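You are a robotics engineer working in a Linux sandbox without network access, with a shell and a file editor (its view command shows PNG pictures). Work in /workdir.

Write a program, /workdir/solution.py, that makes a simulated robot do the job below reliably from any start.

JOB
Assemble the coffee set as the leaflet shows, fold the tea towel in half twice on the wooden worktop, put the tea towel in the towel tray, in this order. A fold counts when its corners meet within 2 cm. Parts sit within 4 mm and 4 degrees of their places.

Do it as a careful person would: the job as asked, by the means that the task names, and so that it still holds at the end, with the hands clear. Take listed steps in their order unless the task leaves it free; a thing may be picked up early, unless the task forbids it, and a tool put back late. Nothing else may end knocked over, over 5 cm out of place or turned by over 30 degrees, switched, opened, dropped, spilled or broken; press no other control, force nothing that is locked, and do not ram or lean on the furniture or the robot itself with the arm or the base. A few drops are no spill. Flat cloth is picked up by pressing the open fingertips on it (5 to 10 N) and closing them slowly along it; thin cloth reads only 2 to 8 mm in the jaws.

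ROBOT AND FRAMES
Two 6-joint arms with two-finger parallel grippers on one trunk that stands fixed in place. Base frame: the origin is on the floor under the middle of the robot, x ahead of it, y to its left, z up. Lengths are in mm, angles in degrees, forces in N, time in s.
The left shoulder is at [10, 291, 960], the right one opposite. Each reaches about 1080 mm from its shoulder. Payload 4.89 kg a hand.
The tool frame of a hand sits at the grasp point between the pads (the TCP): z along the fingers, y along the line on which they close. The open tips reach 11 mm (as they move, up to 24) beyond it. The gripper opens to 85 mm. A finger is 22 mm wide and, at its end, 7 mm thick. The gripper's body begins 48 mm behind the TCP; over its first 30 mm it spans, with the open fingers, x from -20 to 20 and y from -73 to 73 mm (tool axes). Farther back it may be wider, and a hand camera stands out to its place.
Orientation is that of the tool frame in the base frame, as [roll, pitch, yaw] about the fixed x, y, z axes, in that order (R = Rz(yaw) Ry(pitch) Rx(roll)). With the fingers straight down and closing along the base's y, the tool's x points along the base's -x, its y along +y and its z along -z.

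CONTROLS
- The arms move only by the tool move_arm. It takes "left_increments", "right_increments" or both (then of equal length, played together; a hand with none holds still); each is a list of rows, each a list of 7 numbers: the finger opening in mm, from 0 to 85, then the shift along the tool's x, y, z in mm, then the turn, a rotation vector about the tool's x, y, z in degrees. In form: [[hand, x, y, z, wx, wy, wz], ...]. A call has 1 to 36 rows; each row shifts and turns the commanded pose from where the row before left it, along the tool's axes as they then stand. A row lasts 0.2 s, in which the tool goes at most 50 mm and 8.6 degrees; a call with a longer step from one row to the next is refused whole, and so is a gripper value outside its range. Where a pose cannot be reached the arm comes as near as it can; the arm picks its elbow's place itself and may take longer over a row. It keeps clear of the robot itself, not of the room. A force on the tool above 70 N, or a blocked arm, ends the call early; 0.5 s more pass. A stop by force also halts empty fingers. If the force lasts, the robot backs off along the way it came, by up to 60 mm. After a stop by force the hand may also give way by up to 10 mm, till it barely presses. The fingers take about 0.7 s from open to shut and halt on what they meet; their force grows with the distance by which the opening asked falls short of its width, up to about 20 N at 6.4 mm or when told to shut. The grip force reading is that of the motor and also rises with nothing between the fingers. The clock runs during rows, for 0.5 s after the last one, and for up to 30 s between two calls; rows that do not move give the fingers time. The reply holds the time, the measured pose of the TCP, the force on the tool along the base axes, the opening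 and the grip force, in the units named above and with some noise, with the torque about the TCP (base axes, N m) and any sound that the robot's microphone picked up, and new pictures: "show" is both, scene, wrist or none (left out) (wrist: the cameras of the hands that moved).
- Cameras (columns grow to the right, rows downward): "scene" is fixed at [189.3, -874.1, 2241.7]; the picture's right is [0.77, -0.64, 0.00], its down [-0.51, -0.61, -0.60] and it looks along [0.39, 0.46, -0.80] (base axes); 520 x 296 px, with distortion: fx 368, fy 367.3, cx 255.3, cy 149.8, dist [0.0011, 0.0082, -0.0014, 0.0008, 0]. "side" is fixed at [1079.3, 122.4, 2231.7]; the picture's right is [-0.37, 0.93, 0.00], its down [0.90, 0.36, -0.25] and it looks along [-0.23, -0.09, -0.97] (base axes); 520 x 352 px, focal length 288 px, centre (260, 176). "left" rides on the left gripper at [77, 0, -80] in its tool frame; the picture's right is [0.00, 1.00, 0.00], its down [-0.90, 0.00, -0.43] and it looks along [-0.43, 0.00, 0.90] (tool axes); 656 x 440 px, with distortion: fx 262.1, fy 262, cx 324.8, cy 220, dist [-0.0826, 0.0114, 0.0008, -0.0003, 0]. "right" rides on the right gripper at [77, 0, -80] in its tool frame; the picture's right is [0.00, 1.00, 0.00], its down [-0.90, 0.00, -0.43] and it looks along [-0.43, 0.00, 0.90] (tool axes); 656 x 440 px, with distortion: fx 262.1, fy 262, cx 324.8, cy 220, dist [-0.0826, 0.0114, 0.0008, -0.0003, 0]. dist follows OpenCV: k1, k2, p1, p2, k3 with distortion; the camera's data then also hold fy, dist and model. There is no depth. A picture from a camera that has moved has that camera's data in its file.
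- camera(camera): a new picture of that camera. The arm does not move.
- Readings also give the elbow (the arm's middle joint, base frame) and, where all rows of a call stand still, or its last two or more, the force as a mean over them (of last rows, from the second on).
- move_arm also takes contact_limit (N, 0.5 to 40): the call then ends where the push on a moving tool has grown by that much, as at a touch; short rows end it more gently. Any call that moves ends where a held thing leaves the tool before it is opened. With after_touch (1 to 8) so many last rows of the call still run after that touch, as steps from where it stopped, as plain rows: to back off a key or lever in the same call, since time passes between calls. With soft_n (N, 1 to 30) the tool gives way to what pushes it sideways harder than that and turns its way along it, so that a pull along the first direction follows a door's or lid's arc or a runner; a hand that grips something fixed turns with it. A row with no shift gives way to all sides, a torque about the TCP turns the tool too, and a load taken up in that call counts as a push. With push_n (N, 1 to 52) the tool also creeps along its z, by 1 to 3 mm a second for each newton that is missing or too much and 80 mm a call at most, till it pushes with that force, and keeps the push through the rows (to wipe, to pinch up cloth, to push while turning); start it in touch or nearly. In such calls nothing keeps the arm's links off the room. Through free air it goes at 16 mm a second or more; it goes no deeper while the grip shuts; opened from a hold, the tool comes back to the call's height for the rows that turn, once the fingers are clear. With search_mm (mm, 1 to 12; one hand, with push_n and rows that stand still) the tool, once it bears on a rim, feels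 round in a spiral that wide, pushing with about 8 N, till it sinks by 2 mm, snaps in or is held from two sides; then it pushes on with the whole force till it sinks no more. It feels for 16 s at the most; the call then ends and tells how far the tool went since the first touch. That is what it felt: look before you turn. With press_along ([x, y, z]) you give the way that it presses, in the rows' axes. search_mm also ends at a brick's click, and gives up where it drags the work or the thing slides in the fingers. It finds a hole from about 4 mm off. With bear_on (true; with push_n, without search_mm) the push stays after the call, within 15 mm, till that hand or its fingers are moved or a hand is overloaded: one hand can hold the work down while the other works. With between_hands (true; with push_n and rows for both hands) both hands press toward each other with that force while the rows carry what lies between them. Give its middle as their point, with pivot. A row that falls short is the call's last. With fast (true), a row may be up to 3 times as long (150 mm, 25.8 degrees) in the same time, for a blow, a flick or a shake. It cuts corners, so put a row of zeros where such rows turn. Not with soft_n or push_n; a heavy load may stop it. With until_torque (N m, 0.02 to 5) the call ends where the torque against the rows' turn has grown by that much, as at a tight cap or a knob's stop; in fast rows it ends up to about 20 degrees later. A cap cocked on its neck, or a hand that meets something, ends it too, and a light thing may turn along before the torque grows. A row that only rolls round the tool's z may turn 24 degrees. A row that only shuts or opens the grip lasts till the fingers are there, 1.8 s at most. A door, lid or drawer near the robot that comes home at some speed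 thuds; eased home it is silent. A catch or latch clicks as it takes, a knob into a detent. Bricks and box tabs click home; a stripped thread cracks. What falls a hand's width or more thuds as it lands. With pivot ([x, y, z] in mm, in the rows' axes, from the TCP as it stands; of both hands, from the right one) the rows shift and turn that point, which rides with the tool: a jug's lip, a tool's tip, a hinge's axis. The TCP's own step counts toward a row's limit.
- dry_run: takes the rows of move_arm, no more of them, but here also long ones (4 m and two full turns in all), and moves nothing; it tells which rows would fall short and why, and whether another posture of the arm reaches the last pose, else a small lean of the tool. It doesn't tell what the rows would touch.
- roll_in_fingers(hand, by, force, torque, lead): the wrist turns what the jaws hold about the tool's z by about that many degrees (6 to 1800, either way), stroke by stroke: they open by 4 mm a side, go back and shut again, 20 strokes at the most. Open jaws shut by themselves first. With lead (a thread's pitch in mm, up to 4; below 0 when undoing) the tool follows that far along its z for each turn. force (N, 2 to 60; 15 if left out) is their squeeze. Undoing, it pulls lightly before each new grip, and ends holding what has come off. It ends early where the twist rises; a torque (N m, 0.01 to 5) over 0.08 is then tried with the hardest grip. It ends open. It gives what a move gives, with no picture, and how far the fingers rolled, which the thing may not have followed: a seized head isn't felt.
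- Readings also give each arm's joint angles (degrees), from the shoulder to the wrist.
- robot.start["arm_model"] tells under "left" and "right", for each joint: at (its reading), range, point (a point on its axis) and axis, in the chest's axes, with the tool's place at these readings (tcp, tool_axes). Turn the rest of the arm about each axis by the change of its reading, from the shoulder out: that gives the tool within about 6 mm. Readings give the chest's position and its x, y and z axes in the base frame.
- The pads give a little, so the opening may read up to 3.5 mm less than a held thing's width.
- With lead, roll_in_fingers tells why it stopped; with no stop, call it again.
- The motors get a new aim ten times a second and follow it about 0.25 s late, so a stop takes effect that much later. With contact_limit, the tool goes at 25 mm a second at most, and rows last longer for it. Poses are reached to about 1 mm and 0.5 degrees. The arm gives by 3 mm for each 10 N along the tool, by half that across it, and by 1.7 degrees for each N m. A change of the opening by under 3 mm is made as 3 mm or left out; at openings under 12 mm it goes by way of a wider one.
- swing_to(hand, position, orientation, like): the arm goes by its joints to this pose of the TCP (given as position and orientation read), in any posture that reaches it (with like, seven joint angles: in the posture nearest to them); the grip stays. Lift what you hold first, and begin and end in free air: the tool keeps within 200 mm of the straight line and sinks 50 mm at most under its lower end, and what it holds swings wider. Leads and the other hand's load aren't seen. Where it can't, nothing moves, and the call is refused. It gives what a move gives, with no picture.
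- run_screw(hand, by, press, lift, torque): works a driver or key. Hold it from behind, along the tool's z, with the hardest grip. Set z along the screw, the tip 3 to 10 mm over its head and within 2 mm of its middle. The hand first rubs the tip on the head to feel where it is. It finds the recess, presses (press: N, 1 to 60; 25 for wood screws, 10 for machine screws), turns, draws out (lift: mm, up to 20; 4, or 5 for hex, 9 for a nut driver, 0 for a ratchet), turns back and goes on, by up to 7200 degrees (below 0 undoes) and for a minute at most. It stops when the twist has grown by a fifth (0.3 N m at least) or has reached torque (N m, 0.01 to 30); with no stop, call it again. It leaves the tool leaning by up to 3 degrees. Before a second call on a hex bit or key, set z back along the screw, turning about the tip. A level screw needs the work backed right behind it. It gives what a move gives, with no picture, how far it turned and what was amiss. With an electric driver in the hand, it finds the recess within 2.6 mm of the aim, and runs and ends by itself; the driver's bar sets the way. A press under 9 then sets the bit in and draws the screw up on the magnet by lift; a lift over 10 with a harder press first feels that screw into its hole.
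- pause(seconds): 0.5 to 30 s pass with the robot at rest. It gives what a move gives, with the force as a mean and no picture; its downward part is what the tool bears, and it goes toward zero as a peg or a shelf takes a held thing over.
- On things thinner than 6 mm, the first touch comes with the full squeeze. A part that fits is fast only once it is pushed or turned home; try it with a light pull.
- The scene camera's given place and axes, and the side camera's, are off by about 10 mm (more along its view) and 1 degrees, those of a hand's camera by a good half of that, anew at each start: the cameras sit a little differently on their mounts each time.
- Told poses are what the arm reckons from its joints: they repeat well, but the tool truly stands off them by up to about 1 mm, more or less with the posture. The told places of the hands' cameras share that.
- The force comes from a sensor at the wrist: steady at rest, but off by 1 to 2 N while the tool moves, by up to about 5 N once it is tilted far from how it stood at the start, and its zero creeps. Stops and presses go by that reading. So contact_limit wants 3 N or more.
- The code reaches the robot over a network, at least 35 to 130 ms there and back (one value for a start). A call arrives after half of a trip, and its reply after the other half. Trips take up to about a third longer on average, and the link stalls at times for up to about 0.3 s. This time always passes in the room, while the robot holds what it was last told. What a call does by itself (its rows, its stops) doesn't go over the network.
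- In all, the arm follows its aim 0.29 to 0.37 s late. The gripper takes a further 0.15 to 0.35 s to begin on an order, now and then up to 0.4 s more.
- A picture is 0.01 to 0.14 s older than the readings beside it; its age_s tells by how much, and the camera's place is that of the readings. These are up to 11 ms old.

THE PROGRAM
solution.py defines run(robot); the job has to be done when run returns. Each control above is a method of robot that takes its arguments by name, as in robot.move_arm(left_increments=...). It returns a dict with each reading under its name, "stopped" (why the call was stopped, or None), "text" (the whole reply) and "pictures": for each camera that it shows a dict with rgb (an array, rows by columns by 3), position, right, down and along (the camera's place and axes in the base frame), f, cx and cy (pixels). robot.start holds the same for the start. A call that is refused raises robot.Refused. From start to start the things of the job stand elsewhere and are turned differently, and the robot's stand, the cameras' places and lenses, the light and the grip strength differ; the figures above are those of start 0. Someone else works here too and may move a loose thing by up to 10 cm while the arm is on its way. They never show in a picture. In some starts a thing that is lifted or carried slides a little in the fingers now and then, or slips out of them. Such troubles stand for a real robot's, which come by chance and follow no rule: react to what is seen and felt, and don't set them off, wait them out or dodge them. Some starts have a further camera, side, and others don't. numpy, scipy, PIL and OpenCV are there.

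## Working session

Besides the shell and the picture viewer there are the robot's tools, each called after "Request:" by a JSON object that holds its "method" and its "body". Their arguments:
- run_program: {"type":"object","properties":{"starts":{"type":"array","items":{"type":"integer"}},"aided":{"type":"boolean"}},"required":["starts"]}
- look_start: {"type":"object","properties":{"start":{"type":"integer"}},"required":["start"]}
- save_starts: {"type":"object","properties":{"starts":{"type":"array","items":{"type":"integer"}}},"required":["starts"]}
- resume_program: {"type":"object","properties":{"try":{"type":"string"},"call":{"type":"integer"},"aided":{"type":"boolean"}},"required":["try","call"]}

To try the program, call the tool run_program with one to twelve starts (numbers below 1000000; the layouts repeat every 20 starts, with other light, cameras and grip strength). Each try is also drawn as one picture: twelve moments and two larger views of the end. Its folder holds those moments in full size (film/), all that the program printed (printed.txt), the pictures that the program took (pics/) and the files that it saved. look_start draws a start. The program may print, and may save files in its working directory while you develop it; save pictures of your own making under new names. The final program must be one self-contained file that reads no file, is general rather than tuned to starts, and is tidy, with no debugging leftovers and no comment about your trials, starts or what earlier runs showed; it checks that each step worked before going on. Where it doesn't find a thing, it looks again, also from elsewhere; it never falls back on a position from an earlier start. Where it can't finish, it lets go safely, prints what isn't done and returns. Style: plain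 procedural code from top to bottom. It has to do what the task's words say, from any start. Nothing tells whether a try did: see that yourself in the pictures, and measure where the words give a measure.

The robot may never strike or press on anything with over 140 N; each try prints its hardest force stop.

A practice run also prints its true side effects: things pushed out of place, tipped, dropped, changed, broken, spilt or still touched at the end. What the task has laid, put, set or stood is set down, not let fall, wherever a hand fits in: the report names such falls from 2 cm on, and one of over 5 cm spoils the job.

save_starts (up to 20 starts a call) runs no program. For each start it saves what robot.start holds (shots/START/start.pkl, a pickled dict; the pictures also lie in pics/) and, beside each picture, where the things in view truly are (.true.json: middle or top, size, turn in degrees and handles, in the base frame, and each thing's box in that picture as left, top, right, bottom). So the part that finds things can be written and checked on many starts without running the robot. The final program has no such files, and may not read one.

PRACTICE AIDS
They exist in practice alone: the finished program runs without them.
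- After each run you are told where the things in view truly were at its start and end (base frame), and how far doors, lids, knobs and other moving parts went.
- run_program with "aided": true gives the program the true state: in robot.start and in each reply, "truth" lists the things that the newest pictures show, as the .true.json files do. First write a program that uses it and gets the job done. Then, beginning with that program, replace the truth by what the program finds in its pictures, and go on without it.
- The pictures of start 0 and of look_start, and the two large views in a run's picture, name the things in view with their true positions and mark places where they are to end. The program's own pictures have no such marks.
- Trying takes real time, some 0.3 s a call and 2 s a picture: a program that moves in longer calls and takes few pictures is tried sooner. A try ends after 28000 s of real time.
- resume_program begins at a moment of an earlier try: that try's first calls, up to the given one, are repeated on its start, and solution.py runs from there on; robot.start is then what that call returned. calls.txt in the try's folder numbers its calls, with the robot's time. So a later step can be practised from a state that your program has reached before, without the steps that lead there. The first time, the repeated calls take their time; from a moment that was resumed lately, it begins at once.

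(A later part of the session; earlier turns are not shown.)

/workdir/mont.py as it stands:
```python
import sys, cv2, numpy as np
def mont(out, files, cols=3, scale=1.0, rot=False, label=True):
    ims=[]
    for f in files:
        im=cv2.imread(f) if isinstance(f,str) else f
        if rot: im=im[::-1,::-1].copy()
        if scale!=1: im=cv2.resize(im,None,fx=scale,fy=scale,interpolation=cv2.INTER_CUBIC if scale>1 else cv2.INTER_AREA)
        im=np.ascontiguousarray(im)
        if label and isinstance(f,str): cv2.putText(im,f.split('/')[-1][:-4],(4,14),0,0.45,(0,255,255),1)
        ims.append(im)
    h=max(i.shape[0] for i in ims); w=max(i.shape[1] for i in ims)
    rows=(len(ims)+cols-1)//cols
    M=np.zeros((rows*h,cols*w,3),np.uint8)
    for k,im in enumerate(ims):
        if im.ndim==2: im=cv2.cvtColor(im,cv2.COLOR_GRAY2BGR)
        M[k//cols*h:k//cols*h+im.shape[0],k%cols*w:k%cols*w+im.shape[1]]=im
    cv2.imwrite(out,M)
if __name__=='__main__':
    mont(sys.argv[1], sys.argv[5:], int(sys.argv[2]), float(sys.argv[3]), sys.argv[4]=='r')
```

Request:
{"method": "run_program", "body": {"starts": [20,21,22,24,25,29,30,31,34,35,37,39], "aided": true}}

```text
start 20: the program ran to its end; ended at 145 s after 61 calls; force stops 0; side effects: none; picture: runs/020_start20/film.png
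truly, at the start (base frame, mm): serving board middle [790.0, -372.0, 916.0], turned -84.0 degrees; tasting glass middle [705.0, -215.0, 945.0], turned 51.0 degrees; filter saucer middle [912.0, -424.0, 919.0], turned -157.0 degrees; filter chamber middle [664.0, -522.0, 936.0], turned 176.0 degrees; filter press middle [765.0, -549.0, 930.0], turned -149.0 degrees; filter lid middle [666.0, -414.0, 923.0], turned 2.0 degrees; milk pot middle [814.0, -162.0, 932.0], turned -63.0 degrees; tea towel middle [883.0, 91.0, 911.0], its own corners [[720.0, -110.0, 911.0], [1021.0, -120.0, 911.0], [1039.0, 283.0, 911.0], [738.0, 292.0, 911.0]], 100% lying open; wooden worktop top [890.0, -9.0, 910.0], turned -90.0 degrees; towel tray top [823.0, 460.0, 914.0], turned -91.0 degrees
truly, at the end (base frame, mm): serving board middle [790.0, -373.0, 916.0], turned -84.0 degrees; tasting glass middle [786.0, -339.0, 953.0], turned 51.0 degrees; filter saucer middle [786.0, -340.0, 991.0], turned -157.0 degrees; filter chamber middle [787.0, -340.0, 1015.0], turned 175.0 degrees; filter press middle [788.0, -340.0, 1013.0], turned -144.0 degrees; filter lid middle [787.0, -340.0, 1049.0], turned 2.0 degrees; milk pot middle [795.0, -420.0, 940.0], turned 8.0 degrees; tea towel middle [883.0, 91.0, 911.0], its own corners [[720.0, -110.0, 911.0], [1021.0, -120.0, 911.0], [1039.0, 283.0, 911.0], [738.0, 292.0, 911.0]], 100% lying open; wooden worktop top [890.0, -9.0, 910.0], turned -90.0 degrees; towel tray top [823.0, 460.0, 914.0], turned -91.0 degrees; coffee set leaflet middle [1074.0, -345.0, 1043.0], turned -90.0 degrees
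truly, parts that move: top sink unit drawer slides from 0 (shut) to 475 (open) mm: 0 at the start, 0 to 0 on the way, 0 at the end; second sink unit drawer slides from 0 (shut) to 475 (open) mm: 0 at the start, 0 to 0 on the way, 0 at the end

start 21: the program ran to its end; ended at 139 s after 61 calls; force stops 0; side effects: none; picture: runs/020_start21/film.png
truly, at the start (base frame, mm): serving board middle [823.0, -336.0, 916.0], turned -90.0 degrees; tasting glass middle [685.0, -167.0, 945.0], turned 176.0 degrees; filter saucer middle [814.0, -481.0, 919.0], turned 101.0 degrees; filter chamber middle [874.0, -136.0, 936.0], turned -98.0 degrees; filter press middle [677.0, -425.0, 931.0], turned 18.0 degrees; filter lid middle [600.0, -231.0, 923.0], turned 169.0 degrees; milk pot middle [695.0, -351.0, 932.0], turned -22.0 degrees; tea towel middle [806.0, 114.0, 911.0], its own corners [[650.0, -93.0, 911.0], [952.0, -92.0, 911.0], [955.0, 311.0, 911.0], [654.0, 310.0, 911.0]], 100% lying open; wooden worktop top [890.0, 41.0, 910.0], turned -90.0 degrees; towel tray top [769.0, 494.0, 914.0], turned -91.0 degrees
truly, at the end (base frame, mm): serving board middle [823.0, -336.0, 916.0], turned -90.0 degrees; tasting glass middle [822.0, -302.0, 953.0], turned 176.0 degrees; filter saucer middle [823.0, -302.0, 991.0], turned 61.0 degrees; filter chamber middle [823.0, -301.0, 1015.0], turned -103.0 degrees; filter press middle [824.0, -302.0, 1013.0], turned 20.0 degrees; filter lid middle [823.0, -302.0, 1049.0], turned 169.0 degrees; milk pot middle [823.0, -382.0, 940.0], turned 58.0 degrees; tea towel middle [806.0, 114.0, 911.0], its own corners [[650.0, -93.0, 911.0], [952.0, -92.0, 911.0], [955.0, 311.0, 911.0], [654.0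, 310.0, 911.0]], 100% lying open; wooden worktop top [890.0, 41.0, 910.0], turned -90.0 degrees; towel tray top [769.0, 494.0, 914.0], turned -91.0 degrees; coffee set leaflet middle [1081.0, -299.0, 1043.0], turned -89.0 degrees
truly, parts that move: top sink unit drawer slides from 0 (shut) to 475 (open) mm: 0 at the start, 0 to 0 on the way, 0 at the end; second sink unit drawer slides from 0 (shut) to 475 (open) mm: 0 at the start, 0 to 0 on the way, 0 at the end

start 22: the program ran to its end; ended at 136 s after 61 calls; force stops 0; side effects: none; picture: runs/020_start22/film.png
truly, at the start (base frame, mm): serving board middle [737.0, -395.0, 916.0], turned -85.0 degrees; tasting glass middle [905.0, -456.0, 945.0], turned 89.0 degrees; filter saucer middle [837.0, -570.0, 919.0], turned -160.0 degrees; filter chamber middle [891.0, -311.0, 936.0], turned -90.0 degrees; filter press middle [638.0, -535.0, 930.0], turned -180.0 degrees; filter lid middle [624.0, -246.0, 923.0], turned 11.0 degrees; milk pot middle [862.0, -215.0, 932.0], turned -155.0 degrees; tea towel middle [817.0, 44.0, 911.0], its own corners [[659.0, -161.0, 911.0], [961.0, -163.0, 911.0], [968.0, 240.0, 911.0], [667.0, 241.0, 911.0]], 100% lying open; wooden worktop top [890.0, -59.0, 910.0], turned -90.0 degrees; towel tray top [803.0, 401.0, 914.0], turned -89.0 degrees
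truly, at the end (base frame, mm): serving board middle [737.0, -395.0, 916.0], turned -85.0 degrees; tasting glass middle [735.0, -362.0, 953.0], turned 89.0 degrees; filter saucer middle [734.0, -361.0, 991.0], turned -160.0 degrees; filter chamber middle [735.0, -362.0, 1016.0], turned -90.0 degrees; filter press middle [734.0, -362.0, 1013.0], turned -180.0 degrees; filter lid middle [735.0, -361.0, 1049.0], turned 11.0 degrees; milk pot middle [741.0, -442.0, 940.0], turned -86.0 degrees; tea towel middle [817.0, 44.0, 911.0], its own corners [[659.0, -161.0, 911.0], [961.0, -163.0, 911.0], [968.0, 240.0, 911.0], [667.0, 241.0, 911.0]], 100% lying open; wooden worktop top [890.0, -59.0, 910.0], turned -90.0 degrees; towel tray top [803.0, 401.0, 914.0], turned -89.0 degrees; coffee set leaflet middle [1073.0, -397.0, 1043.0], turned -90.0 degrees; top sink unit drawer middle [822.0, -204.0, 777.0], slid to 0.0 (shut 0.0, open 475.0)
truly, parts that move: top sink unit drawer slides from 0 (shut) to 475 (open) mm: 0 at the start, 0 to 0 on the way, 0 at the end; second sink unit drawer slides from 0 (shut) to 475 (open) mm: 0 at the start, 0 to 0 on the way, 0 at the end

start 24: the program ran to its end; ended at 150 s after 62 calls; force stops 0; side effects: none; picture: runs/020_start24/film.png
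truly, at the start (base frame, mm): serving board middle [862.0, -352.0, 916.0], turned 1.0 degrees; tasting glass middle [890.0, -250.0, 945.0], turned -90.0 degrees; filter saucer middle [842.0, -479.0, 919.0], turned -65.0 degrees; filter chamber middle [887.0, -138.0, 936.0], turned -100.0 degrees; filter press middle [650.0, -429.0, 930.0], turned -34.0 degrees; filter lid middle [696.0, -191.0, 924.0], turned 53.0 degrees; milk pot middle [673.0, -327.0, 932.0], turned -60.0 degrees; tea towel middle [870.0, 101.0, 911.0], its own corners [[712.0, -104.0, 911.0], [1013.0, -107.0, 911.0], [1022.0, 296.0, 911.0], [721.0, 298.0, 911.0]], 100% lying open; wooden worktop top [890.0, -9.0, 910.0], turned -90.0 degrees; towel tray top [819.0, 444.0, 914.0], turned -91.0 degrees
truly, at the end (base frame, mm): serving board middle [862.0, -352.0, 916.0], turned 1.0 degrees; tasting glass middle [826.0, -351.0, 953.0], turned -90.0 degrees; filter saucer middle [825.0, -351.0, 991.0], turned -63.0 degrees; filter chamber middle [826.0, -351.0, 1015.0], turned -95.0 degrees; filter press middle [827.0, -352.0, 1013.0], turned -27.0 degrees; filter lid middle [826.0, -352.0, 1049.0], turned 59.0 degrees; milk pot middle [900.0, -346.0, 944.0], turned 105.0 degrees; tea towel middle [870.0, 101.0, 911.0], its own corners [[712.0, -104.0, 911.0], [1013.0, -107.0, 911.0], [1022.0, 296.0, 911.0], [721.0, 298.0, 911.0]], 100% lying open; wooden worktop top [890.0, -9.0, 910.0], turned -90.0 degrees; towel tray top [819.0, 444.0, 914.0], turned -91.0 degrees; coffee set leaflet middle [1067.0, -362.0, 1043.0], turned -87.0 degrees
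truly, parts that move: top sink unit drawer slides from 0 (shut) to 475 (open) mm: 0 at the start, 0 to 0 on the way, 0 at the end; second sink unit drawer slides from 0 (shut) to 475 (open) mm: 0 at the start, 0 to 0 on the way, 0 at the end

start 25: the program ran to its end; ended at 142 s after 61 calls; force stops 0; side effects: none; picture: runs/020_start25/film.png
truly, at the start (base frame, mm): serving board middle [729.0, -168.0, 916.0], turned 91.0 degrees; tasting glass middle [831.0, -256.0, 945.0], turned -168.0 degrees; filter saucer middle [742.0, -406.0, 919.0], turned 61.0 degrees; filter chamber middle [880.0, -356.0, 936.0], turned 9.0 degrees; filter press middle [879.0, -472.0, 930.0], turned 14.0 degrees; filter lid middle [631.0, -369.0, 923.0], turned -136.0 degrees; milk pot middle [641.0, -143.0, 932.0], turned 74.0 degrees; tea towel middle [870.0, 151.0, 911.0], its own corners [[712.0, -54.0, 911.0], [1013.0, -57.0, 911.0], [1022.0, 346.0, 911.0], [721.0, 348.0, 911.0]], 100% lying open; wooden worktop top [890.0, 41.0, 910.0], turned -90.0 degrees; towel tray top [758.0, 507.0, 914.0], turned -96.0 degrees
truly, at the end (base frame, mm): serving board middle [729.0, -168.0, 916.0], turned 91.0 degrees; tasting glass middle [730.0, -202.0, 953.0], turned -168.0 degrees; filter saucer middle [730.0, -202.0, 991.0], turned 61.0 degrees; filter chamber middle [730.0, -202.0, 1015.0], turned 9.0 degrees; filter press middle [731.0, -202.0, 1013.0], turned 14.0 degrees; filter lid middle [730.0, -202.0, 1049.0], turned -136.0 degrees; milk pot middle [728.0, -121.0, 940.0], turned 14.0 degrees; tea towel middle [870.0, 151.0, 911.0], its own corners [[712.0, -54.0, 911.0], [1013.0, -57.0, 911.0], [1022.0, 346.0, 911.0], [721.0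, 348.0, 911.0]], 100% lying open; wooden worktop top [890.0, 41.0, 910.0], turned -90.0 degrees; towel tray top [758.0, 507.0, 914.0], turned -96.0 degrees; coffee set leaflet middle [1074.0, -313.0, 1043.0], turned -88.0 degrees
truly, parts that move: top sink unit drawer slides from 0 (shut) to 475 (open) mm: 0 at the start, 0 to 0 on the way, 0 at the end; second sink unit drawer slides from 0 (shut) to 475 (open) mm: 0 at the start, 0 to 0 on the way, 0 at the end

start 29: the program ran to its end; ended at 132 s after 61 calls; force stops 0; side effects: none; picture: runs/020_start29/film.png
truly, at the start (base frame, mm): serving board middle [855.0, -398.0, 916.0], turned 175.0 degrees; tasting glass middle [760.0, -509.0, 945.0], turned -176.0 degrees; filter saucer middle [895.0, -539.0, 919.0], turned -87.0 degrees; filter chamber middle [901.0, -257.0, 936.0], turned 9.0 degrees; filter press middle [717.0, -391.0, 930.0], turned 162.0 degrees; filter lid middle [714.0, -83.0, 923.0], turned -3.0 degrees; milk pot middle [715.0, -301.0, 932.0], turned 67.0 degrees; tea towel middle [920.0, 101.0, 911.0], its own corners [[762.0, -104.0, 911.0], [1063.0, -107.0, 911.0], [1072.0, 296.0, 911.0], [771.0, 298.0, 911.0]], 100% lying open; wooden worktop top [940.0, -9.0, 910.0], turned -90.0 degrees; towel tray top [811.0, 447.0, 914.0], turned -91.0 degrees
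truly, at the end (base frame, mm): serving board middle [855.0, -398.0, 916.0], turned 175.0 degrees; tasting glass middle [888.0, -400.0, 953.0], turned -177.0 degrees; filter saucer middle [889.0, -400.0, 991.0], turned -87.0 degrees; filter chamber middle [889.0, -400.0, 1015.0], turned 9.0 degrees; filter press middle [889.0, -402.0, 1013.0], turned 163.0 degrees; filter lid middle [889.0, -400.0, 1049.0], turned -4.0 degrees; milk pot middle [808.0, -394.0, 940.0], turned 68.0 degrees; tea towel middle [920.0, 101.0, 911.0], its own corners [[762.0, -104.0, 911.0], [1063.0, -107.0, 911.0], [1072.0, 296.0, 911.0], [771.0, 298.0, 911.0]], 100% lying open; wooden worktop top [940.0, -9.0, 910.0], turned -90.0 degrees; towel tray top [811.0, 447.0, 914.0], turned -91.0 degrees; coffee set leaflet middle [1121.0, -328.0, 1043.0], turned -90.0 degrees
truly, parts that move: top sink unit drawer slides from 0 (shut) to 475 (open) mm: 0 at the start, 0 to 0 on the way, 0 at the end; second sink unit drawer slides from 0 (shut) to 475 (open) mm: 0 at the start, 0 to 0 on the way, 0 at the end

start 30: the program ran to its end; ended at 136 s after 61 calls; force stops 0; side effects: none; picture: runs/020_start30/film.png
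truly, at the start (base frame, mm): serving board middle [695.0, -313.0, 916.0], turned -161.0 degrees; tasting glass middle [918.0, -99.0, 945.0], turned 82.0 degrees; filter saucer middle [846.0, -463.0, 919.0], turned 39.0 degrees; filter chamber middle [758.0, -105.0, 936.0], turned 95.0 degrees; filter press middle [634.0, -61.0, 930.0], turned -71.0 degrees; filter lid middle [658.0, -443.0, 923.0], turned 42.0 degrees; milk pot middle [921.0, -305.0, 932.0], turned 145.0 degrees; tea towel middle [870.0, 151.0, 911.0], its own corners [[712.0, -54.0, 911.0], [1013.0, -57.0, 911.0], [1022.0, 346.0, 911.0], [721.0, 348.0, 911.0]], 100% lying open; wooden worktop top [890.0, 41.0, 910.0], turned -90.0 degrees; towel tray top [801.0, 493.0, 914.0], turned -91.0 degrees
truly, at the end (base frame, mm): serving board middle [695.0, -312.0, 916.0], turned -161.0 degrees; tasting glass middle [727.0, -302.0, 953.0], turned 81.0 degrees; filter saucer middle [727.0, -302.0, 991.0], turned 39.0 degrees; filter chamber middle [726.0, -301.0, 1015.0], turned 94.0 degrees; filter press middle [726.0, -300.0, 1013.0], turned -72.0 degrees; filter lid middle [727.0, -301.0, 1049.0], turned 42.0 degrees; milk pot middle [650.0, -327.0, 940.0], turned 145.0 degrees; tea towel middle [870.0, 151.0, 911.0], its own corners [[712.0, -54.0, 911.0], [1013.0, -57.0, 911.0], [1022.0, 346.0, 911.0], [721.0, 348.0, 911.0]], 100% lying open; wooden worktop top [890.0, 41.0, 910.0], turned -90.0 degrees; towel tray top [801.0, 493.0, 914.0], turned -91.0 degrees; coffee set leaflet middle [1081.0, -284.0, 1043.0], turned -89.0 degrees
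truly, parts that move: top sink unit drawer slides from 0 (shut) to 475 (open) mm: 0 at the start, 0 to 0 on the way, 0 at the end; second sink unit drawer slides from 0 (shut) to 475 (open) mm: 0 at the start, 0 to 0 on the way, 0 at the end

start 31: the program ran to its end; ended at 139 s after 61 calls; force stops 0; side effects: none; picture: runs/020_start31/film.png
truly, at the start (base frame, mm): serving board middle [774.0, -339.0, 916.0], turned 169.0 degrees; tasting glass middle [921.0, -200.0, 945.0], turned 66.0 degrees; filter saucer middle [703.0, -496.0, 919.0], turned -11.0 degrees; filter chamber middle [835.0, -170.0, 936.0], turned -16.0 degrees; filter press middle [745.0, -215.0, 931.0], turned 178.0 degrees; filter lid middle [911.0, -497.0, 923.0], turned -114.0 degrees; milk pot middle [920.0, -386.0, 932.0], turned 10.0 degrees; tea towel middle [920.0, 101.0, 911.0], its own corners [[762.0, -104.0, 911.0], [1063.0, -107.0, 911.0], [1072.0, 296.0, 911.0], [771.0, 298.0, 911.0]], 100% lying open; wooden worktop top [940.0, -9.0, 910.0], turned -90.0 degrees; towel tray top [885.0, 462.0, 914.0], turned -90.0 degrees
truly, at the end (base frame, mm): serving board middle [774.0, -339.0, 916.0], turned 169.0 degrees; tasting glass middle [806.0, -346.0, 953.0], turned 66.0 degrees; filter saucer middle [807.0, -346.0, 991.0], turned -11.0 degrees; filter chamber middle [807.0, -346.0, 1015.0], turned -15.0 degrees; filter press middle [807.0, -348.0, 1013.0], turned 179.0 degrees; filter lid middle [807.0, -346.0, 1049.0], turned -114.0 degrees; milk pot middle [727.0, -330.0, 940.0], turned -19.0 degrees; tea towel middle [920.0, 101.0, 911.0], its own corners [[762.0, -104.0, 911.0], [1063.0, -107.0, 911.0], [1072.0, 296.0, 911.0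], [771.0, 298.0, 911.0]], 100% lying open; wooden worktop top [940.0, -9.0, 910.0], turned -90.0 degrees; towel tray top [885.0, 462.0, 914.0], turned -90.0 degrees; coffee set leaflet middle [1096.0, -337.0, 1043.0], turned -89.0 degrees
truly, parts that move: top sink unit drawer slides from 0 (shut) to 475 (open) mm: 0 at the start, 0 to 0 on the way, 0 at the end; second sink unit drawer slides from 0 (shut) to 475 (open) mm: 0 at the start, 0 to 0 on the way, 0 at the end

start 34: the program ran to its end; ended at 142 s after 62 calls; force stops 0; side effects: none; picture: runs/020_start34/film.png
truly, at the start (base frame, mm): serving board middle [869.0, -322.0, 916.0], turned 18.0 degrees; tasting glass middle [921.0, -117.0, 945.0], turned -178.0 degrees; filter saucer middle [792.0, -478.0, 919.0], turned 9.0 degrees; filter chamber middle [743.0, -117.0, 936.0], turned -103.0 degrees; filter press middle [687.0, -474.0, 931.0], turned -75.0 degrees; filter lid middle [698.0, -381.0, 924.0], turned -99.0 degrees; milk pot middle [654.0, -306.0, 932.0], turned -29.0 degrees; tea towel middle [872.0, 142.0, 911.0], its own corners [[708.0, -58.0, 911.0], [1009.0, -69.0, 911.0], [1029.0, 333.0, 911.0], [728.0, 344.0, 911.0]], 100% lying open; wooden worktop top [890.0, 41.0, 910.0], turned -90.0 degrees; towel tray top [766.0, 503.0, 914.0], turned -95.0 degrees
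truly, at the end (base frame, mm): serving board middle [867.0, -323.0, 916.0], turned 18.0 degrees; tasting glass middle [833.0, -335.0, 953.0], turned 173.0 degrees; filter saucer middle [834.0, -335.0, 991.0], turned 5.0 degrees; filter chamber middle [834.0, -334.0, 1015.0], turned -110.0 degrees; filter press middle [833.0, -335.0, 1013.0], turned -81.0 degrees; filter lid middle [835.0, -334.0, 1049.0], turned -106.0 degrees; milk pot middle [905.0, -315.0, 944.0], turned -156.0 degrees; tea towel middle [872.0, 142.0, 911.0], its own corners [[708.0, -58.0, 911.0], [1009.0, -69.0, 911.0], [1029.0, 333.0, 911.0], [728.0, 344.0, 911.0]], 100% lying open; wooden worktop top [890.0, 41.0, 910.0], turned -90.0 degrees; towel tray top [766.0, 503.0, 914.0], turned -95.0 degrees; coffee set leaflet middle [1076.0, -287.0, 1043.0], turned -90.0 degrees
truly, parts that move: top sink unit drawer slides from 0 (shut) to 475 (open) mm: 0 at the start, 0 to 0 on the way, 0 at the end; second sink unit drawer slides from 0 (shut) to 475 (open) mm: 0 at the start, 0 to 0 on the way, 0 at the end

start 35: the program ran to its end; ended at 146 s after 61 calls; force stops 0; side effects: none; picture: runs/020_start35/film.png
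truly, at the start (base frame, mm): serving board middle [884.0, -240.0, 916.0], turned 105.0 degrees; tasting glass middle [661.0, -336.0, 945.0], turned 40.0 degrees; filter saucer middle [879.0, -547.0, 919.0], turned -64.0 degrees; filter chamber middle [902.0, -427.0, 936.0], turned -100.0 degrees; filter press middle [779.0, -416.0, 930.0], turned -161.0 degrees; filter lid middle [757.0, -214.0, 923.0], turned 54.0 degrees; milk pot middle [671.0, -425.0, 932.0], turned 17.0 degrees; tea towel middle [870.0, 101.0, 911.0], its own corners [[712.0, -104.0, 911.0], [1013.0, -107.0, 911.0], [1022.0, 296.0, 911.0], [721.0, 298.0, 911.0]], 100% lying open; wooden worktop top [890.0, -9.0, 910.0], turned -90.0 degrees; towel tray top [777.0, 450.0, 914.0], turned -93.0 degrees
truly, at the end (base frame, mm): serving board middle [884.0, -240.0, 916.0], turned 105.0 degrees; tasting glass middle [894.0, -270.0, 953.0], turned 40.0 degrees; filter saucer middle [893.0, -270.0, 991.0], turned -65.0 degrees; filter chamber middle [756.0, -213.0, 963.0], turned -93.0 degrees; filter press middle [892.0, -270.0, 1010.0], turned -166.0 degrees; filter lid middle [759.0, -214.0, 923.0], turned 53.0 degrees; milk pot middle [872.0, -194.0, 940.0], turned -33.0 degrees; tea towel middle [870.0, 101.0, 911.0], its own corners [[712.0, -104.0, 911.0], [1013.0, -107.0, 911.0], [1022.0, 296.0, 911.0], [721.0, 298.0, 911.0]], 100% lying open; wooden worktop top [890.0, -9.0, 910.0], turned -90.0 degrees; towel tray top [777.0, 450.0, 914.0], turned -93.0 degrees; coffee set leaflet middle [1080.0, -354.0, 1043.0], turned -90.0 degrees
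truly, parts that move: top sink unit drawer slides from 0 (shut) to 475 (open) mm: 0 at the start, 0 to 0 on the way, 0 at the end; second sink unit drawer slides from 0 (shut) to 475 (open) mm: 0 at the start, 0 to 0 on the way, 0 at the end

start 37: the program ran to its end; ended at 138 s after 61 calls; force stops 0; side effects: none; picture: runs/020_start37/film.png
truly, at the start (base frame, mm): serving board middle [713.0, -225.0, 916.0], turned 112.0 degrees; tasting glass middle [886.0, -93.0, 945.0], turned -61.0 degrees; filter saucer middle [901.0, -411.0, 919.0], turned 68.0 degrees; filter chamber middle [842.0, -212.0, 936.0], turned -152.0 degrees; filter press middle [685.0, -405.0, 931.0], turned 130.0 degrees; filter lid middle [778.0, -366.0, 923.0], turned -103.0 degrees; milk pot middle [779.0, -64.0, 932.0], turned -175.0 degrees; tea towel middle [874.0, 191.0, 911.0], its own corners [[723.0, -19.0, 911.0], [1024.0, -11.0, 911.0], [1019.0, 391.0, 911.0], [717.0, 384.0, 911.0]], 100% lying open; wooden worktop top [890.0, 91.0, 910.0], turned -90.0 degrees; towel tray top [765.0, 560.0, 914.0], turned -92.0 degrees
truly, at the end (base frame, mm): serving board middle [713.0, -225.0, 916.0], turned 112.0 degrees; tasting glass middle [726.0, -257.0, 953.0], turned -61.0 degrees; filter saucer middle [727.0, -257.0, 991.0], turned 68.0 degrees; filter chamber middle [726.0, -256.0, 1015.0], turned -151.0 degrees; filter press middle [726.0, -258.0, 1013.0], turned 130.0 degrees; filter lid middle [726.0, -257.0, 1049.0], turned -103.0 degrees; milk pot middle [695.0, -181.0, 940.0], turned 145.0 degrees; tea towel middle [874.0, 191.0, 911.0], its own corners [[723.0, -19.0, 911.0], [1024.0, -11.0, 911.0], [1019.0, 391.0, 911.0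], [717.0, 384.0, 911.0]], 100% lying open; wooden worktop top [890.0, 91.0, 910.0], turned -90.0 degrees; towel tray top [765.0, 560.0, 914.0], turned -92.0 degrees; coffee set leaflet middle [1066.0, -239.0, 1043.0], turned -90.0 degrees
truly, parts that move: top sink unit drawer slides from 0 (shut) to 475 (open) mm: 0 at the start, 0 to 0 on the way, 0 at the end; second sink unit drawer slides from 0 (shut) to 475 (open) mm: 0 at the start, 0 to 0 on the way, 0 at the end

start 39: the program ran to its end; ended at 142 s after 61 calls; force stops 0; side effects: none; picture: runs/020_start39/film.png
truly, at the start (base frame, mm): serving board middle [785.0, -225.0, 916.0], turned -90.0 degrees; tasting glass middle [671.0, -168.0, 945.0], turned 29.0 degrees; filter saucer middle [747.0, -374.0, 919.0], turned 93.0 degrees; filter chamber middle [635.0, -273.0, 936.0], turned 112.0 degrees; filter press middle [911.0, -156.0, 930.0], turned 97.0 degrees; filter lid middle [894.0, -321.0, 923.0], turned -162.0 degrees; milk pot middle [837.0, -81.0, 932.0], turned -76.0 degrees; tea towel middle [910.0, 237.0, 911.0], its own corners [[749.0, 34.0, 911.0], [1050.0, 28.0, 911.0], [1064.0, 430.0, 911.0], [763.0, 437.0, 911.0]], 100% lying open; wooden worktop top [890.0, 141.0, 910.0], turned -90.0 degrees; towel tray top [797.0, 598.0, 914.0], turned -93.0 degrees
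truly, at the end (base frame, mm): serving board middle [785.0, -226.0, 916.0], turned -90.0 degrees; tasting glass middle [703.0, -261.0, 938.0], turned -60.0 degrees; filter saucer middle [785.0, -191.0, 927.0], turned 85.0 degrees; filter chamber middle [785.0, -190.0, 951.0], turned 114.0 degrees; filter press middle [785.0, -189.0, 949.0], turned 126.0 degrees; filter lid middle [784.0, -189.0, 985.0], turned -170.0 degrees; milk pot middle [785.0, -273.0, 940.0], turned 2.0 degrees; tea towel middle [910.0, 237.0, 911.0], its own corners [[749.0, 34.0, 911.0], [1050.0, 28.0, 911.0], [1064.0, 430.0, 911.0], [763.0, 437.0, 911.0]], 100% lying open; wooden worktop top [890.0, 141.0, 910.0], turned -90.0 degrees; towel tray top [797.0, 598.0, 914.0], turned -93.0 degrees; coffee set leaflet middle [1064.0, -207.0, 1043.0], turned -91.0 degrees
truly, parts that move: top sink unit drawer slides from 0 (shut) to 475 (open) mm: 0 at the start, 0 to 0 on the way, 0 at the end; second sink unit drawer slides from 0 (shut) to 475 (open) mm: 0 at the start, 0 to 0 on the way, 0 at the end
```

```bash
cd /workdir; for d in runs/020_*; do echo "== $d"; grep -E '^#|stopped short|Error' $d/log.txt | grep -v final | cut -c1-150; done | head -120
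```

```text
== runs/020_start20
# plan tasting glass tilt 0 pick 0 66 place 0 89
# seat foot 8.3 w 57.4 F [0.8, 0.5, 0.6] tasting glass off(-0.5,+0.7) z[918.0, 988.0] tilt 0
# after t 34.2 tasting glass off(-0.5,-0.3) z[918.0, 988.0] tilt 0
# plan filter saucer tilt 0 pick 0 27 place 0 98
# seat foot 71.4 w 79.2 F [0.6, 0.6, 0.7] filter saucer off(-0.5,-0.3) z[982.0, 1001.0] tilt 0
# after t 52.3 filter saucer off(-0.5,-0.3) z[982.0, 1000.0] tilt 0
# plan filter chamber tilt 0 pick 0 35 place 0 122
# seat foot 79.5 w 51.4 F [0.8, 0.5, 0.7] filter chamber off(+0.5,-0.3) z[989.0, 1042.0] tilt 0
# after t 73.1 filter chamber off(+0.5,-0.3) z[990.0, 1042.0] tilt 0
# plan filter press tilt 0 pick 0 67 place 0 130
# seat foot 82.9 w 11.8 F [0.9, 0.4, 0.6] filter press off(+0.5,-1.3) z[992.0, 1033.0] tilt 0
# after t 96.7 filter press off(+1.5,-1.3) z[992.0, 1033.0] tilt 0
# plan filter lid tilt 0 pick 0 62 place 0 172
# seat foot 125.3 w 15.9 F [0.8, 0.7, 0.5] filter lid off(+0.5,-1.3) z[1035.0, 1062.0] tilt 0
# after t 116.2 filter lid off(+0.5,-1.3) z[1035.0, 1062.0] tilt 0
# plan milk pot tilt 4 pick 0 70 place 70 17
# seat foot 7.8 w 37.4 F [1.3, 0.7, 0.2] milk pot off(+0.0,-0.8) z[918.0, 962.0] tilt 0
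# after t 140.0 milk pot off(+0.0,+0.2) z[918.0, 962.0] tilt 0
== runs/020_start21
# plan tasting glass tilt 0 pick 0 51 place 0 88
# seat foot 8.5 w 57.2 F [0.0, 0.1, 1.2] tasting glass off(+0.0,+0.5) z[918.0, 989.0] tilt 0
# after t 33.5 tasting glass off(-1.0,+0.5) z[918.0, 988.0] tilt 0
# plan filter saucer tilt 0 pick 40 21 place 0 96
# seat foot 71.8 w 79.5 F [0.1, 0.0, 0.6] filter saucer off(-1.0,+1.5) z[982.0, 1001.0] tilt 0
# after t 51.8 filter saucer off(-1.0,-0.5) z[982.0, 1000.0] tilt 0
# plan filter chamber tilt 2 pick 0 58 place 0 120
# seat foot 79.7 w 52.0 F [-0.3, 0.6, 0.4] filter chamber off(+0.0,+0.5) z[989.0, 1042.0] tilt 0
# after t 70.5 filter chamber off(+0.0,+0.5) z[989.0, 1041.0] tilt 0
# plan filter press tilt 0 pick 0 20 place 0 125
# seat foot 82.6 w 11.5 F [-0.1, 0.3, 0.2] filter press off(-1.0,+1.5) z[992.0, 1033.0] tilt 0
# after t 92.6 filter press off(+0.0,+0.5) z[992.0, 1033.0] tilt 0
# plan filter lid tilt 0 pick 0 85 place 0 144
# seat foot 131.9 w 15.5 F [0.5, 0.2, 0.5] filter lid off(+1.0,+0.5) z[1035.0, 1063.0] tilt 0
# after t 111.8 filter lid off(+0.0,+0.5) z[1035.0, 1062.0] tilt 0
# plan milk pot tilt 2 pick 0 63 place 80 16
# seat foot 7.7 w 36.8 F [0.5, 0.7, 1.3] milk pot off(+0.0,+1.5) z[918.0, 962.0] tilt 0
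# after t 134.2 milk pot off(+0.0,+1.5) z[918.0, 962.0] tilt 0
== runs/020_start22
# plan tasting glass tilt 0 pick 0 55 place 0 98
# seat foot 8.5 w 57.3 F [-0.4, -0.2, 1.1] tasting glass off(+0.9,-0.4) z[918.0, 988.0] tilt 0
# after t 33.7 tasting glass off(+0.9,-0.4) z[918.0, 988.0] tilt 0
# plan filter saucer tilt 0 pick 0 64 place 0 103
# seat foot 72.3 w 79.5 F [-0.4, 0.1, 1.6] filter saucer off(-0.1,-0.4) z[982.0, 1000.0] tilt 0
# after t 51.5 filter saucer off(-0.1,+0.6) z[982.0, 1000.0] tilt 0
# plan filter chamber tilt 0 pick 0 26 place 0 129
# seat foot 79.9 w 50.9 F [0.2, 0.4, 1.4] filter chamber off(+0.9,-0.4) z[989.0, 1042.0] tilt 1
# after t 70.2 filter chamber off(+0.9,-0.4) z[989.0, 1041.0] tilt 0
# plan filter press tilt 0 pick 0 76 place 0 141
# seat foot 81.5 w 12.0 F [0.0, 0.5, 1.4] filter press off(-0.1,-0.4) z[992.0, 1033.0] tilt 0
# after t 91.1 filter press off(-0.1,-0.4) z[992.0, 1033.0] tilt 0
# plan filter lid tilt 0 pick 0 68 place 0 184
# seat foot 125.5 w 15.7 F [0.0, 0.1, 1.4] filter lid off(+0.9,+0.6) z[1035.0, 1063.0] tilt 0
# after t 109.1 filter lid off(+0.9,+0.6) z[1035.0, 1063.0] tilt 0
# plan milk pot tilt 4 pick 0 74 place 70 17
# seat foot 7.8 w 37.1 F [-0.6, 0.1, 0.7] milk pot off(-0.1,+0.3) z[918.0, 962.0] tilt 0
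# after t 131.0 milk pot off(-0.1,+0.3) z[918.0, 962.0] tilt 0
== runs/020_start24
# plan tasting glass tilt 0 pick 0 31 place 0 55
# seat foot 8.2 w 57.2 F [-0.4, 0.0, 0.7] tasting glass off(+0.5,+0.6) z[918.0, 988.0] tilt 0
# after t 34.3 tasting glass off(+0.5,+0.6) z[918.0, 988.0] tilt 0
# plan filter saucer tilt 0 pick 0 24 place 0 117
# seat foot 71.5 w 79.1 F [-0.5, -0.2, 1.2] filter saucer off(-0.5,-0.4) z[982.0, 1000.0] tilt 0
# after t 52.1 filter saucer off(-0.5,+0.6) z[982.0, 1000.0] tilt 0
# plan filter chamber tilt 4 pick 0 96 place 0 143
# seat foot 79.8 w 52.1 F [-0.2, 0.3, 1.3] filter chamber off(-1.5,-0.4) z[989.0, 1041.0] tilt 0
# after t 72.3 filter chamber off(-1.5,-0.4) z[989.0, 1041.0] tilt 0
# plan filter press tilt 0 pick 0 42 place 0 145
# seat foot 82.4 w 11.9 F [-0.4, 0.2, 0.8] filter press off(-0.5,-0.4) z[992.0, 1033.0] tilt 0
# after t 94.9 filter press off(-0.5,-0.4) z[992.0, 1033.0] tilt 0
# plan filter lid tilt 0 pick 0 68 place 0 162
# seat foot 125.8 w 15.7 F [-0.5, 0.2, 0.8] filter lid off(+0.5,+0.6) z[1035.0, 1062.0] tilt 0
# after t 114.9 filter lid off(+0.5,+0.6) z[1035.0, 1062.0] tilt 0
# plan milk pot tilt 4 pick 0 87 place 150 15
# seat foot 6.1 w 35.9 F [0.1, 0.5, 1.0] milk pot off(-2.5,+1.2) z[912.0, 979.0] tilt 38
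# after t 143.2 milk pot off(-9.5,+5.2) z[914.0, 975.0] tilt 21
== runs/020_start25
# plan tasting glass tilt 0 pick 0 33 place 0 61
# seat foot 7.9 w 56.3 F [-0.3, -0.2, 0.9] tasting glass off(+0.4,-0.5) z[918.0, 988.0] tilt 0
# after t 33.7 tasting glass off(+0.4,-0.5) z[918.0, 988.0] tilt 0
# plan filter saucer tilt 0 pick 0 56 place 0 68
# seat foot 71.9 w 80.1 F [0.1, 0.0, 0.7] filter saucer off(+0.4,-0.5) z[982.0, 1000.0] tilt 0
# after t 52.1 filter saucer off(+0.4,-1.5) z[982.0, 1000.0] tilt 0
# plan filter chamber tilt 0 pick 0 39 place 0 92
# seat foot 79.7 w 51.9 F [-0.3, 0.4, 0.7] filter chamber off(-0.6,-0.5) z[989.0, 1042.0] tilt 0
# after t 72.0 filter chamber off(-0.6,-0.5) z[989.0, 1041.0] tilt 0
# plan filter press tilt 0 pick 0 120 place 0 99
# seat foot 82.8 w 11.7 F [-0.3, 0.3, 0.7] filter press off(+1.4,-0.5) z[992.0, 1034.0] tilt 0
# after t 96.8 filter press off(+1.4,-0.5) z[992.0, 1033.0] tilt 0
# plan filter lid tilt 0 pick 0 96 place 0 123
# seat foot 125.1 w 16.1 F [0.0, 0.0, 0.5] filter lid off(+0.4,-0.5) z[1035.0, 1063.0] tilt 0
# after t 116.4 filter lid off(+0.4,-0.5) z[1035.0, 1062.0] tilt 0
# plan milk pot tilt 4 pick 0 34 place -60 16
# seat foot 8.5 w 36.1 F [-1.0, -0.3, 0.5] milk pot off(-0.2,-0.5) z[918.0, 962.0] tilt 0
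# after t 138.1 milk pot off(-0.2,-0.5) z[918.0, 962.0] tilt 0
== runs/020_start29
# plan tasting glass tilt 0 pick 0 49 place 0 64
# seat foot 8.1 w 57.2 F [-0.7, -0.3, 0.9] tasting glass off(-0.4,+0.9) z[918.0, 989.0] tilt 0
# after t 33.8 tasting glass off(-0.4,+0.9) z[918.0, 988.0] tilt 0
# plan filter saucer tilt 0 pick 0 34 place 0 69
# seat foot 72.1 w 79.6 F [-0.3, 0.1, 0.5] filter saucer off(+0.6,+0.9) z[982.0, 1000.0] tilt 0
# after t 49.2 filter saucer off(+0.6,+0.9) z[982.0, 1000.0] tilt 0
# plan filter chamber tilt 0 pick 0 31 place 0 157
# seat foot 80.5 w 52.1 F [-0.2, 0.0, 0.4] filter chamber off(+0.6,+0.9) z[989.0, 1042.0] tilt 0
# after t 67.2 filter chamber off(+0.6,+0.9) z[989.0, 1041.0] tilt 0
# plan filter press tilt 4 pick 0 33 place 0 171
# seat foot 82.0 w 11.6 F [-0.7, 0.0, 0.1] filter press off(+0.6,-0.1) z[992.0, 1033.0] tilt 0
# after t 87.6 filter press off(+0.6,-2.1) z[992.0, 1033.0] tilt 0
# plan filter lid tilt 4 pick 0 149 place 0 191
# seat foot 129.1 w 16.0 F [-0.5, 0.1, 0.8] filter lid off(+1.6,+0.9) z[1035.0, 1062.0] tilt 0
# after t 108.2 filter lid off(+1.6,+0.9) z[1035.0, 1062.0] tilt 0
# plan milk pot tilt 4 pick 0 59 place 0 18
# seat foot 8.0 w 36.9 F [0.0, -0.1, 0.3] milk pot off(+0.3,-0.1) z[918.0, 962.0] tilt 0
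# after t 128.8 milk pot off(+0.3,-0.1) z[918.0, 962.0] tilt 0
== runs/020_start30
# plan tasting glass tilt 14 pick 0 48 place 0 81
# seat foot 8.9 w 56.7 F [-1.3, -1.4, 0.8] tasting glass off(+1.3,+0.1) z[918.0, 989.0] tilt 1
# after t 33.5 tasting glass off(+1.3,+0.1) z[918.0, 988.0] tilt 0
# plan filter saucer tilt 0 pick 0 80 place 0 92
# seat foot 72.8 w 79.6 F [-1.1, 0.7, 0.7] filter saucer off(-0.7,+1.1) z[982.0, 1001.0] tilt 0
```

```bash
cd /workdir; echo 24; grep -A12 'plan milk' runs/020_start24/log.txt | grep -v final| cut -c1-170; echo 34; grep -E '^# (plan|seat)' runs/020_start34/log.txt | cut -c1-130;  grep -A9 'plan milk' runs/020_start34/log.txt | grep -v final| cut -c1-170; echo 35; grep -A9 'plan filter chamber' runs/020_start35/log.txt | cut -c1-170; echo 39; grep -A9 'plan tasting' runs/020_start39/log.txt | cut -c1-170; grep -A3 -E '^# plan filter press' runs/020_start39/log.txt | head -1; grep -E '^# seat.*(press|lid)' runs/020_*/log.txt | cut -c10-130
```

```text
24
# plan milk pot tilt 4 pick 0 87 place 150 15
around t 122.3 right [671.7, -326.8, 946.9] [179.9, 3.6, -179.6] F [-0.1, -0.2, 0.0] w 58.1 0.0
grip t 124.4 right [671.6, -326.9, 947.0] [179.6, 3.9, -179.6] F [-0.3, -0.1, 0.3] w 37.3 23.1
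over t 135.5 right [911.3, -352.5, 973.8] [180.0, 3.9, -29.9] F [-0.3, 0.1, -0.3] w 35.9 20.8
stopped: stopped in row 7 (right hand): the force on the tool changed by as much as was asked; the commanded pose now lies on the row's line, as far along as the tool got
down t 137.7 right [911.0, -352.3, 953.0] [180.0, 4.0, -29.9] F [0.1, 0.5, 1.0] w 35.9 21.6
# seat foot 6.1 w 35.9 F [0.1, 0.5, 1.0] milk pot off(-2.5,+1.2) z[912.0, 979.0] tilt 38
# after t 143.2 milk pot off(-9.5,+5.2) z[914.0, 975.0] tilt 21
34
# plan tasting glass tilt 12 pick 10 59 place 0 75
# seat foot 8.5 w 56.8 F [0.5, 1.1, -0.5] tasting glass off(+0.9,-0.6) z[918.0, 989.0] tilt 1
# plan filter saucer tilt 0 pick 0 42 place 0 113
# seat foot 71.9 w 80.0 F [-0.4, 0.5, 0.7] filter saucer off(-1.1,+0.4) z[982.0, 1000.0] tilt 0
# plan filter chamber tilt 0 pick 0 121 place 0 132
# seat foot 79.0 w 52.1 F [0.0, 0.3, 1.2] filter chamber off(+0.9,+0.4) z[989.0, 1041.0] tilt 0
# plan filter press tilt 0 pick 0 37 place 0 137
# seat foot 81.8 w 11.6 F [-0.8, 0.5, -0.3] filter press off(+0.9,-0.6) z[992.0, 1033.0] tilt 0
# plan filter lid tilt 0 pick 0 21 place 0 184
# seat foot 125.0 w 15.6 F [0.2, 0.5, 0.1] filter lid off(-1.1,+0.4) z[1035.0, 1062.0] tilt 0
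# plan milk pot tilt 2 pick 0 110 place -140 14
# seat foot 3.7 w 35.9 F [0.4, 0.4, 0.3] milk pot off(-2.2,-2.7) z[914.0, 976.0] tilt 33
# plan milk pot tilt 2 pick 0 110 place -140 14
around t 115.9 right [653.3, -306.0, 946.3] [-179.9, 2.3, -180.0] F [-0.3, 0.7, -0.6] w 58.0 0.0
grip t 117.9 right [653.3, -306.0, 946.4] [-179.9, 2.3, -180.0] F [-0.4, 0.8, -0.8] w 37.2 19.5
over t 128.1 right [914.3, -307.4, 973.9] [179.9, 1.9, 40.0] F [-0.4, 0.2, -0.4] w 35.9 17.3
stopped: stopped in row 7 (right hand): the force on the tool changed by as much as was asked; the commanded pose now lies on the row's line, as far along as the tool got
down t 130.3 right [914.8, -307.1, 950.3] [179.9, 1.9, 40.0] F [0.4, 0.4, 0.3] w 35.9 16.7
# seat foot 3.7 w 35.9 F [0.4, 0.4, 0.3] milk pot off(-2.2,-2.7) z[914.0, 976.0] tilt 33
# after t 135.6 milk pot off(-7.2,-6.7) z[915.0, 974.0] tilt 20
35
# plan filter chamber tilt 2 pick 0 42 place 10 125
around t 59.7 right [900.6, -426.8, 955.8] [-179.9, 2.2, -179.9] F [0.6, -0.4, 0.6] w 74.3 0.0
grip t 61.9 right [900.9, -426.9, 955.9] [-180.0, 2.0, -179.9] F [0.3, -0.1, 0.2] w 52.0 29.3
over t 65.6 right [891.8, -272.4, 1061.3] [179.8, 2.0, -169.9] F [-0.1, -0.9, -0.8] w 52.0 28.7
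stopped: stopped in row 8 (right hand): the force on the tool changed by as much as was asked; the commanded pose now lies on the row's line, as far along as the tool got
down t 68.1 right [891.9, -272.6, 1035.3] [179.9, 2.2, -170.0] F [0.1, -0.2, 1.6] w 52.0 29.6
# seat foot 79.4 w 52.0 F [0.1, -0.2, 1.6] filter chamber off(+0.3,+1.4) z[989.0, 1041.0] tilt 0
# after t 73.2 filter chamber off(+0.3,+1.4) z[989.0, 1041.0] tilt 0
# plan filter press tilt 8 pick 0 60 place 0 135
around t 79.5 right [776.1, -415.4, 962.8] [-179.8, 8.3, -179.9] F [0.6, -0.6, 1.0] w 36.1 0.2
39
# plan tasting glass tilt 0 pick 0 30 place 0 58
around t 21.1 right [671.0, -167.3, 968.6] [-179.9, -0.1, 179.7] F [0.7, 0.3, 0.2] w 79.9 0.1
grip t 23.4 right [671.0, -167.2, 968.6] [-179.9, -0.1, 179.7] F [0.6, 0.6, 0.1] w 56.7 20.2
stopped: stopped in row 11 (right hand): the held thing left the tool; the commanded pose is now the measured one
over t 26.1 right [785.5, -191.1, 1013.9] [180.0, -0.1, -179.8] F [0.5, 0.6, -0.2] w 48.3 0.2
down t 29.0 right [785.3, -191.2, 970.1] [180.0, 0.0, -179.8] F [0.8, 0.7, 0.1] w 48.3 0.1
# seat foot 1.1 w 48.3 F [0.8, 0.7, 0.1] tasting glass off(-82.0,-69.5) z[903.0, 973.0] tilt 89
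# after t 34.1 tasting glass off(-82.0,-69.5) z[903.0, 973.0] tilt 89
# plan filter saucer tilt 0 pick 10 18 place 0 62
around t 39.9 right [746.9, -374.1, 925.9] [180.0, 0.5, -170.2] F [0.9, 0.4, 0.5] w 85.3 0.1
# plan filter press tilt 10 pick -30 23 place 0 109
start20/log.txt:# seat foot 82.9 w 11.8 F [0.9, 0.4, 0.6] filter press off(+0.5,-1.3) z[992.0, 1033.0] tilt 0
start20/log.txt:# seat foot 125.3 w 15.9 F [0.8, 0.7, 0.5] filter lid off(+0.5,-1.3) z[1035.0, 1062.0] tilt 0
start21/log.txt:# seat foot 82.6 w 11.5 F [-0.1, 0.3, 0.2] filter press off(-1.0,+1.5) z[992.0, 1033.0] tilt 0
start21/log.txt:# seat foot 131.9 w 15.5 F [0.5, 0.2, 0.5] filter lid off(+1.0,+0.5) z[1035.0, 1063.0] tilt 0
start22/log.txt:# seat foot 81.5 w 12.0 F [0.0, 0.5, 1.4] filter press off(-0.1,-0.4) z[992.0, 1033.0] tilt 0
start22/log.txt:# seat foot 125.5 w 15.7 F [0.0, 0.1, 1.4] filter lid off(+0.9,+0.6) z[1035.0, 1063.0] tilt 0
start24/log.txt:# seat foot 82.4 w 11.9 F [-0.4, 0.2, 0.8] filter press off(-0.5,-0.4) z[992.0, 1033.0] tilt 0
start24/log.txt:# seat foot 125.8 w 15.7 F [-0.5, 0.2, 0.8] filter lid off(+0.5,+0.6) z[1035.0, 1062.0] tilt 0
start25/log.txt:# seat foot 82.8 w 11.7 F [-0.3, 0.3, 0.7] filter press off(+1.4,-0.5) z[992.0, 1034.0] tilt 0
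start25/log.txt:# seat foot 125.1 w 16.1 F [0.0, 0.0, 0.5] filter lid off(+0.4,-0.5) z[1035.0, 1063.0] tilt 0
start29/log.txt:# seat foot 82.0 w 11.6 F [-0.7, 0.0, 0.1] filter press off(+0.6,-0.1) z[992.0, 1033.0] tilt 0
start29/log.txt:# seat foot 129.1 w 16.0 F [-0.5, 0.1, 0.8] filter lid off(+1.6,+0.9) z[1035.0, 1062.0] tilt 0
start30/log.txt:# seat foot 81.9 w 11.7 F [-0.7, -0.3, 0.5] filter press off(+0.3,+0.1) z[992.0, 1033.0] tilt 0
start30/log.txt:# seat foot 125.8 w 16.1 F [-0.2, 0.2, 0.5] filter lid off(+0.3,+0.1) z[1035.0, 1062.0] tilt 0
start31/log.txt:# seat foot 81.8 w 12.1 F [0.0, 0.2, 1.3] filter press off(+0.1,-1.6) z[992.0, 1033.0] tilt 0
start31/log.txt:# seat foot 125.3 w 16.0 F [-0.2, -0.4, 1.0] filter lid off(+0.1,-0.6) z[1035.0, 1062.0] tilt 0
start34/log.txt:# seat foot 81.8 w 11.6 F [-0.8, 0.5, -0.3] filter press off(+0.9,-0.6) z[992.0, 1033.0] tilt 0
start34/log.txt:# seat foot 125.0 w 15.6 F [0.2, 0.5, 0.1] filter lid off(-1.1,+0.4) z[1035.0, 1062.0] tilt 0
start35/log.txt:# seat foot 82.2 w 11.5 F [0.5, -0.8, 0.9] filter press off(+0.3,+2.4) z[992.0, 1033.0] tilt 0
start35/log.txt:# seat foot 122.5 w 11.5 F [0.9, 0.0, 0.1] filter lid off(-133.7,+58.4) z[910.0, 937.0] tilt 0
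start37/log.txt:# seat foot 82.1 w 11.6 F [-0.3, -0.8, 1.0] filter press off(+1.5,-0.9) z[992.0, 1033.0] tilt 0
start37/log.txt:# seat foot 125.6 w 15.6 F [-0.3, -0.5, 1.2] filter lid off(+0.5,-0.9) z[1035.0, 1063.0] tilt 0
start39/log.txt:# seat foot 79.1 w 11.9 F [0.6, 0.3, -0.4] filter press off(+0.0,-1.5) z[989.0, 1030.0] tilt 0
start39/log.txt:# seat foot 121.6 w 15.7 F [0.5, 0.1, 0.3] filter lid off(-1.0,-0.5) z[1032.0, 1059.0] tilt 0
```

```bash
cd /workdir; grep -A18 'plan filter press' runs/020_start35/log.txt | cut -c1-170; python3 mont.py tmp/a.png 4 0.6 r $(ls runs/020_start35/pics/*right.png | sed -n '21,28p') $(ls runs/020_start39/pics/*right.png | sed -n '7,10p')
```

```text
# plan filter press tilt 8 pick 0 60 place 0 135
around t 79.5 right [776.1, -415.4, 962.8] [-179.8, 8.3, -179.9] F [0.6, -0.6, 1.0] w 36.1 0.2
grip t 81.2 right [776.0, -415.4, 962.8] [-179.8, 8.3, -179.9] F [0.2, -0.4, 1.1] w 11.5 18.8
over t 85.4 right [889.4, -273.4, 1112.7] [179.9, 7.9, 180.0] F [0.1, -1.3, 0.1] w 11.5 18.6
stopped: stopped in row 18 (right hand): the force on the tool changed by as much as was asked; the commanded pose now lies on the row's line, as far along as the tool go
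down t 90.0 right [889.5, -271.3, 1045.0] [-179.8, 8.3, -179.9] F [0.5, -0.8, 0.9] w 11.5 19.4
# seat foot 82.2 w 11.5 F [0.5, -0.8, 0.9] filter press off(+0.3,+2.4) z[992.0, 1033.0] tilt 0
# after t 99.2 filter press off(-0.7,+2.4) z[1052.0, 1098.0] tilt 4
# plan filter lid tilt 6 pick 0 64 place 0 166
stopped short right 24 [ 754.5 -214.   967.5]
stopped: stopped in row 2 (right hand): the force on the tool changed by as much as was asked; the commanded pose now lies on the row's line, as far along as the tool got
around t 105.7 right [754.8, -212.5, 992.0] [179.8, 6.6, 180.0] F [-0.7, 0.8, 5.0] w 28.3 0.0
grip t 108.4 right [754.2, -213.6, 990.3] [-179.9, 5.8, 179.7] F [0.8, -0.4, 0.5] w 11.5 17.8
over t 111.7 right [890.5, -271.7, 1100.7] [-179.9, 5.9, -179.9] F [0.3, -0.2, -0.2] w 11.5 17.7
down t 113.9 right [889.7, -271.9, 1073.5] [-179.9, 5.9, -179.9] F [0.9, 0.0, 0.1] w 11.5 17.5
# seat foot 122.5 w 11.5 F [0.9, 0.0, 0.1] filter lid off(-133.7,+58.4) z[910.0, 937.0] tilt 0
# after t 119.2 filter lid off(-133.7,+58.4) z[910.0, 937.0] tilt 0
# plan milk pot tilt 4 pick 0 184 place -50 17
around t 126.0 right [669.2, -425.3, 946.9] [-179.9, 3.8, -179.9] F [0.5, -0.2, 0.5] w 58.4 0.1
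```

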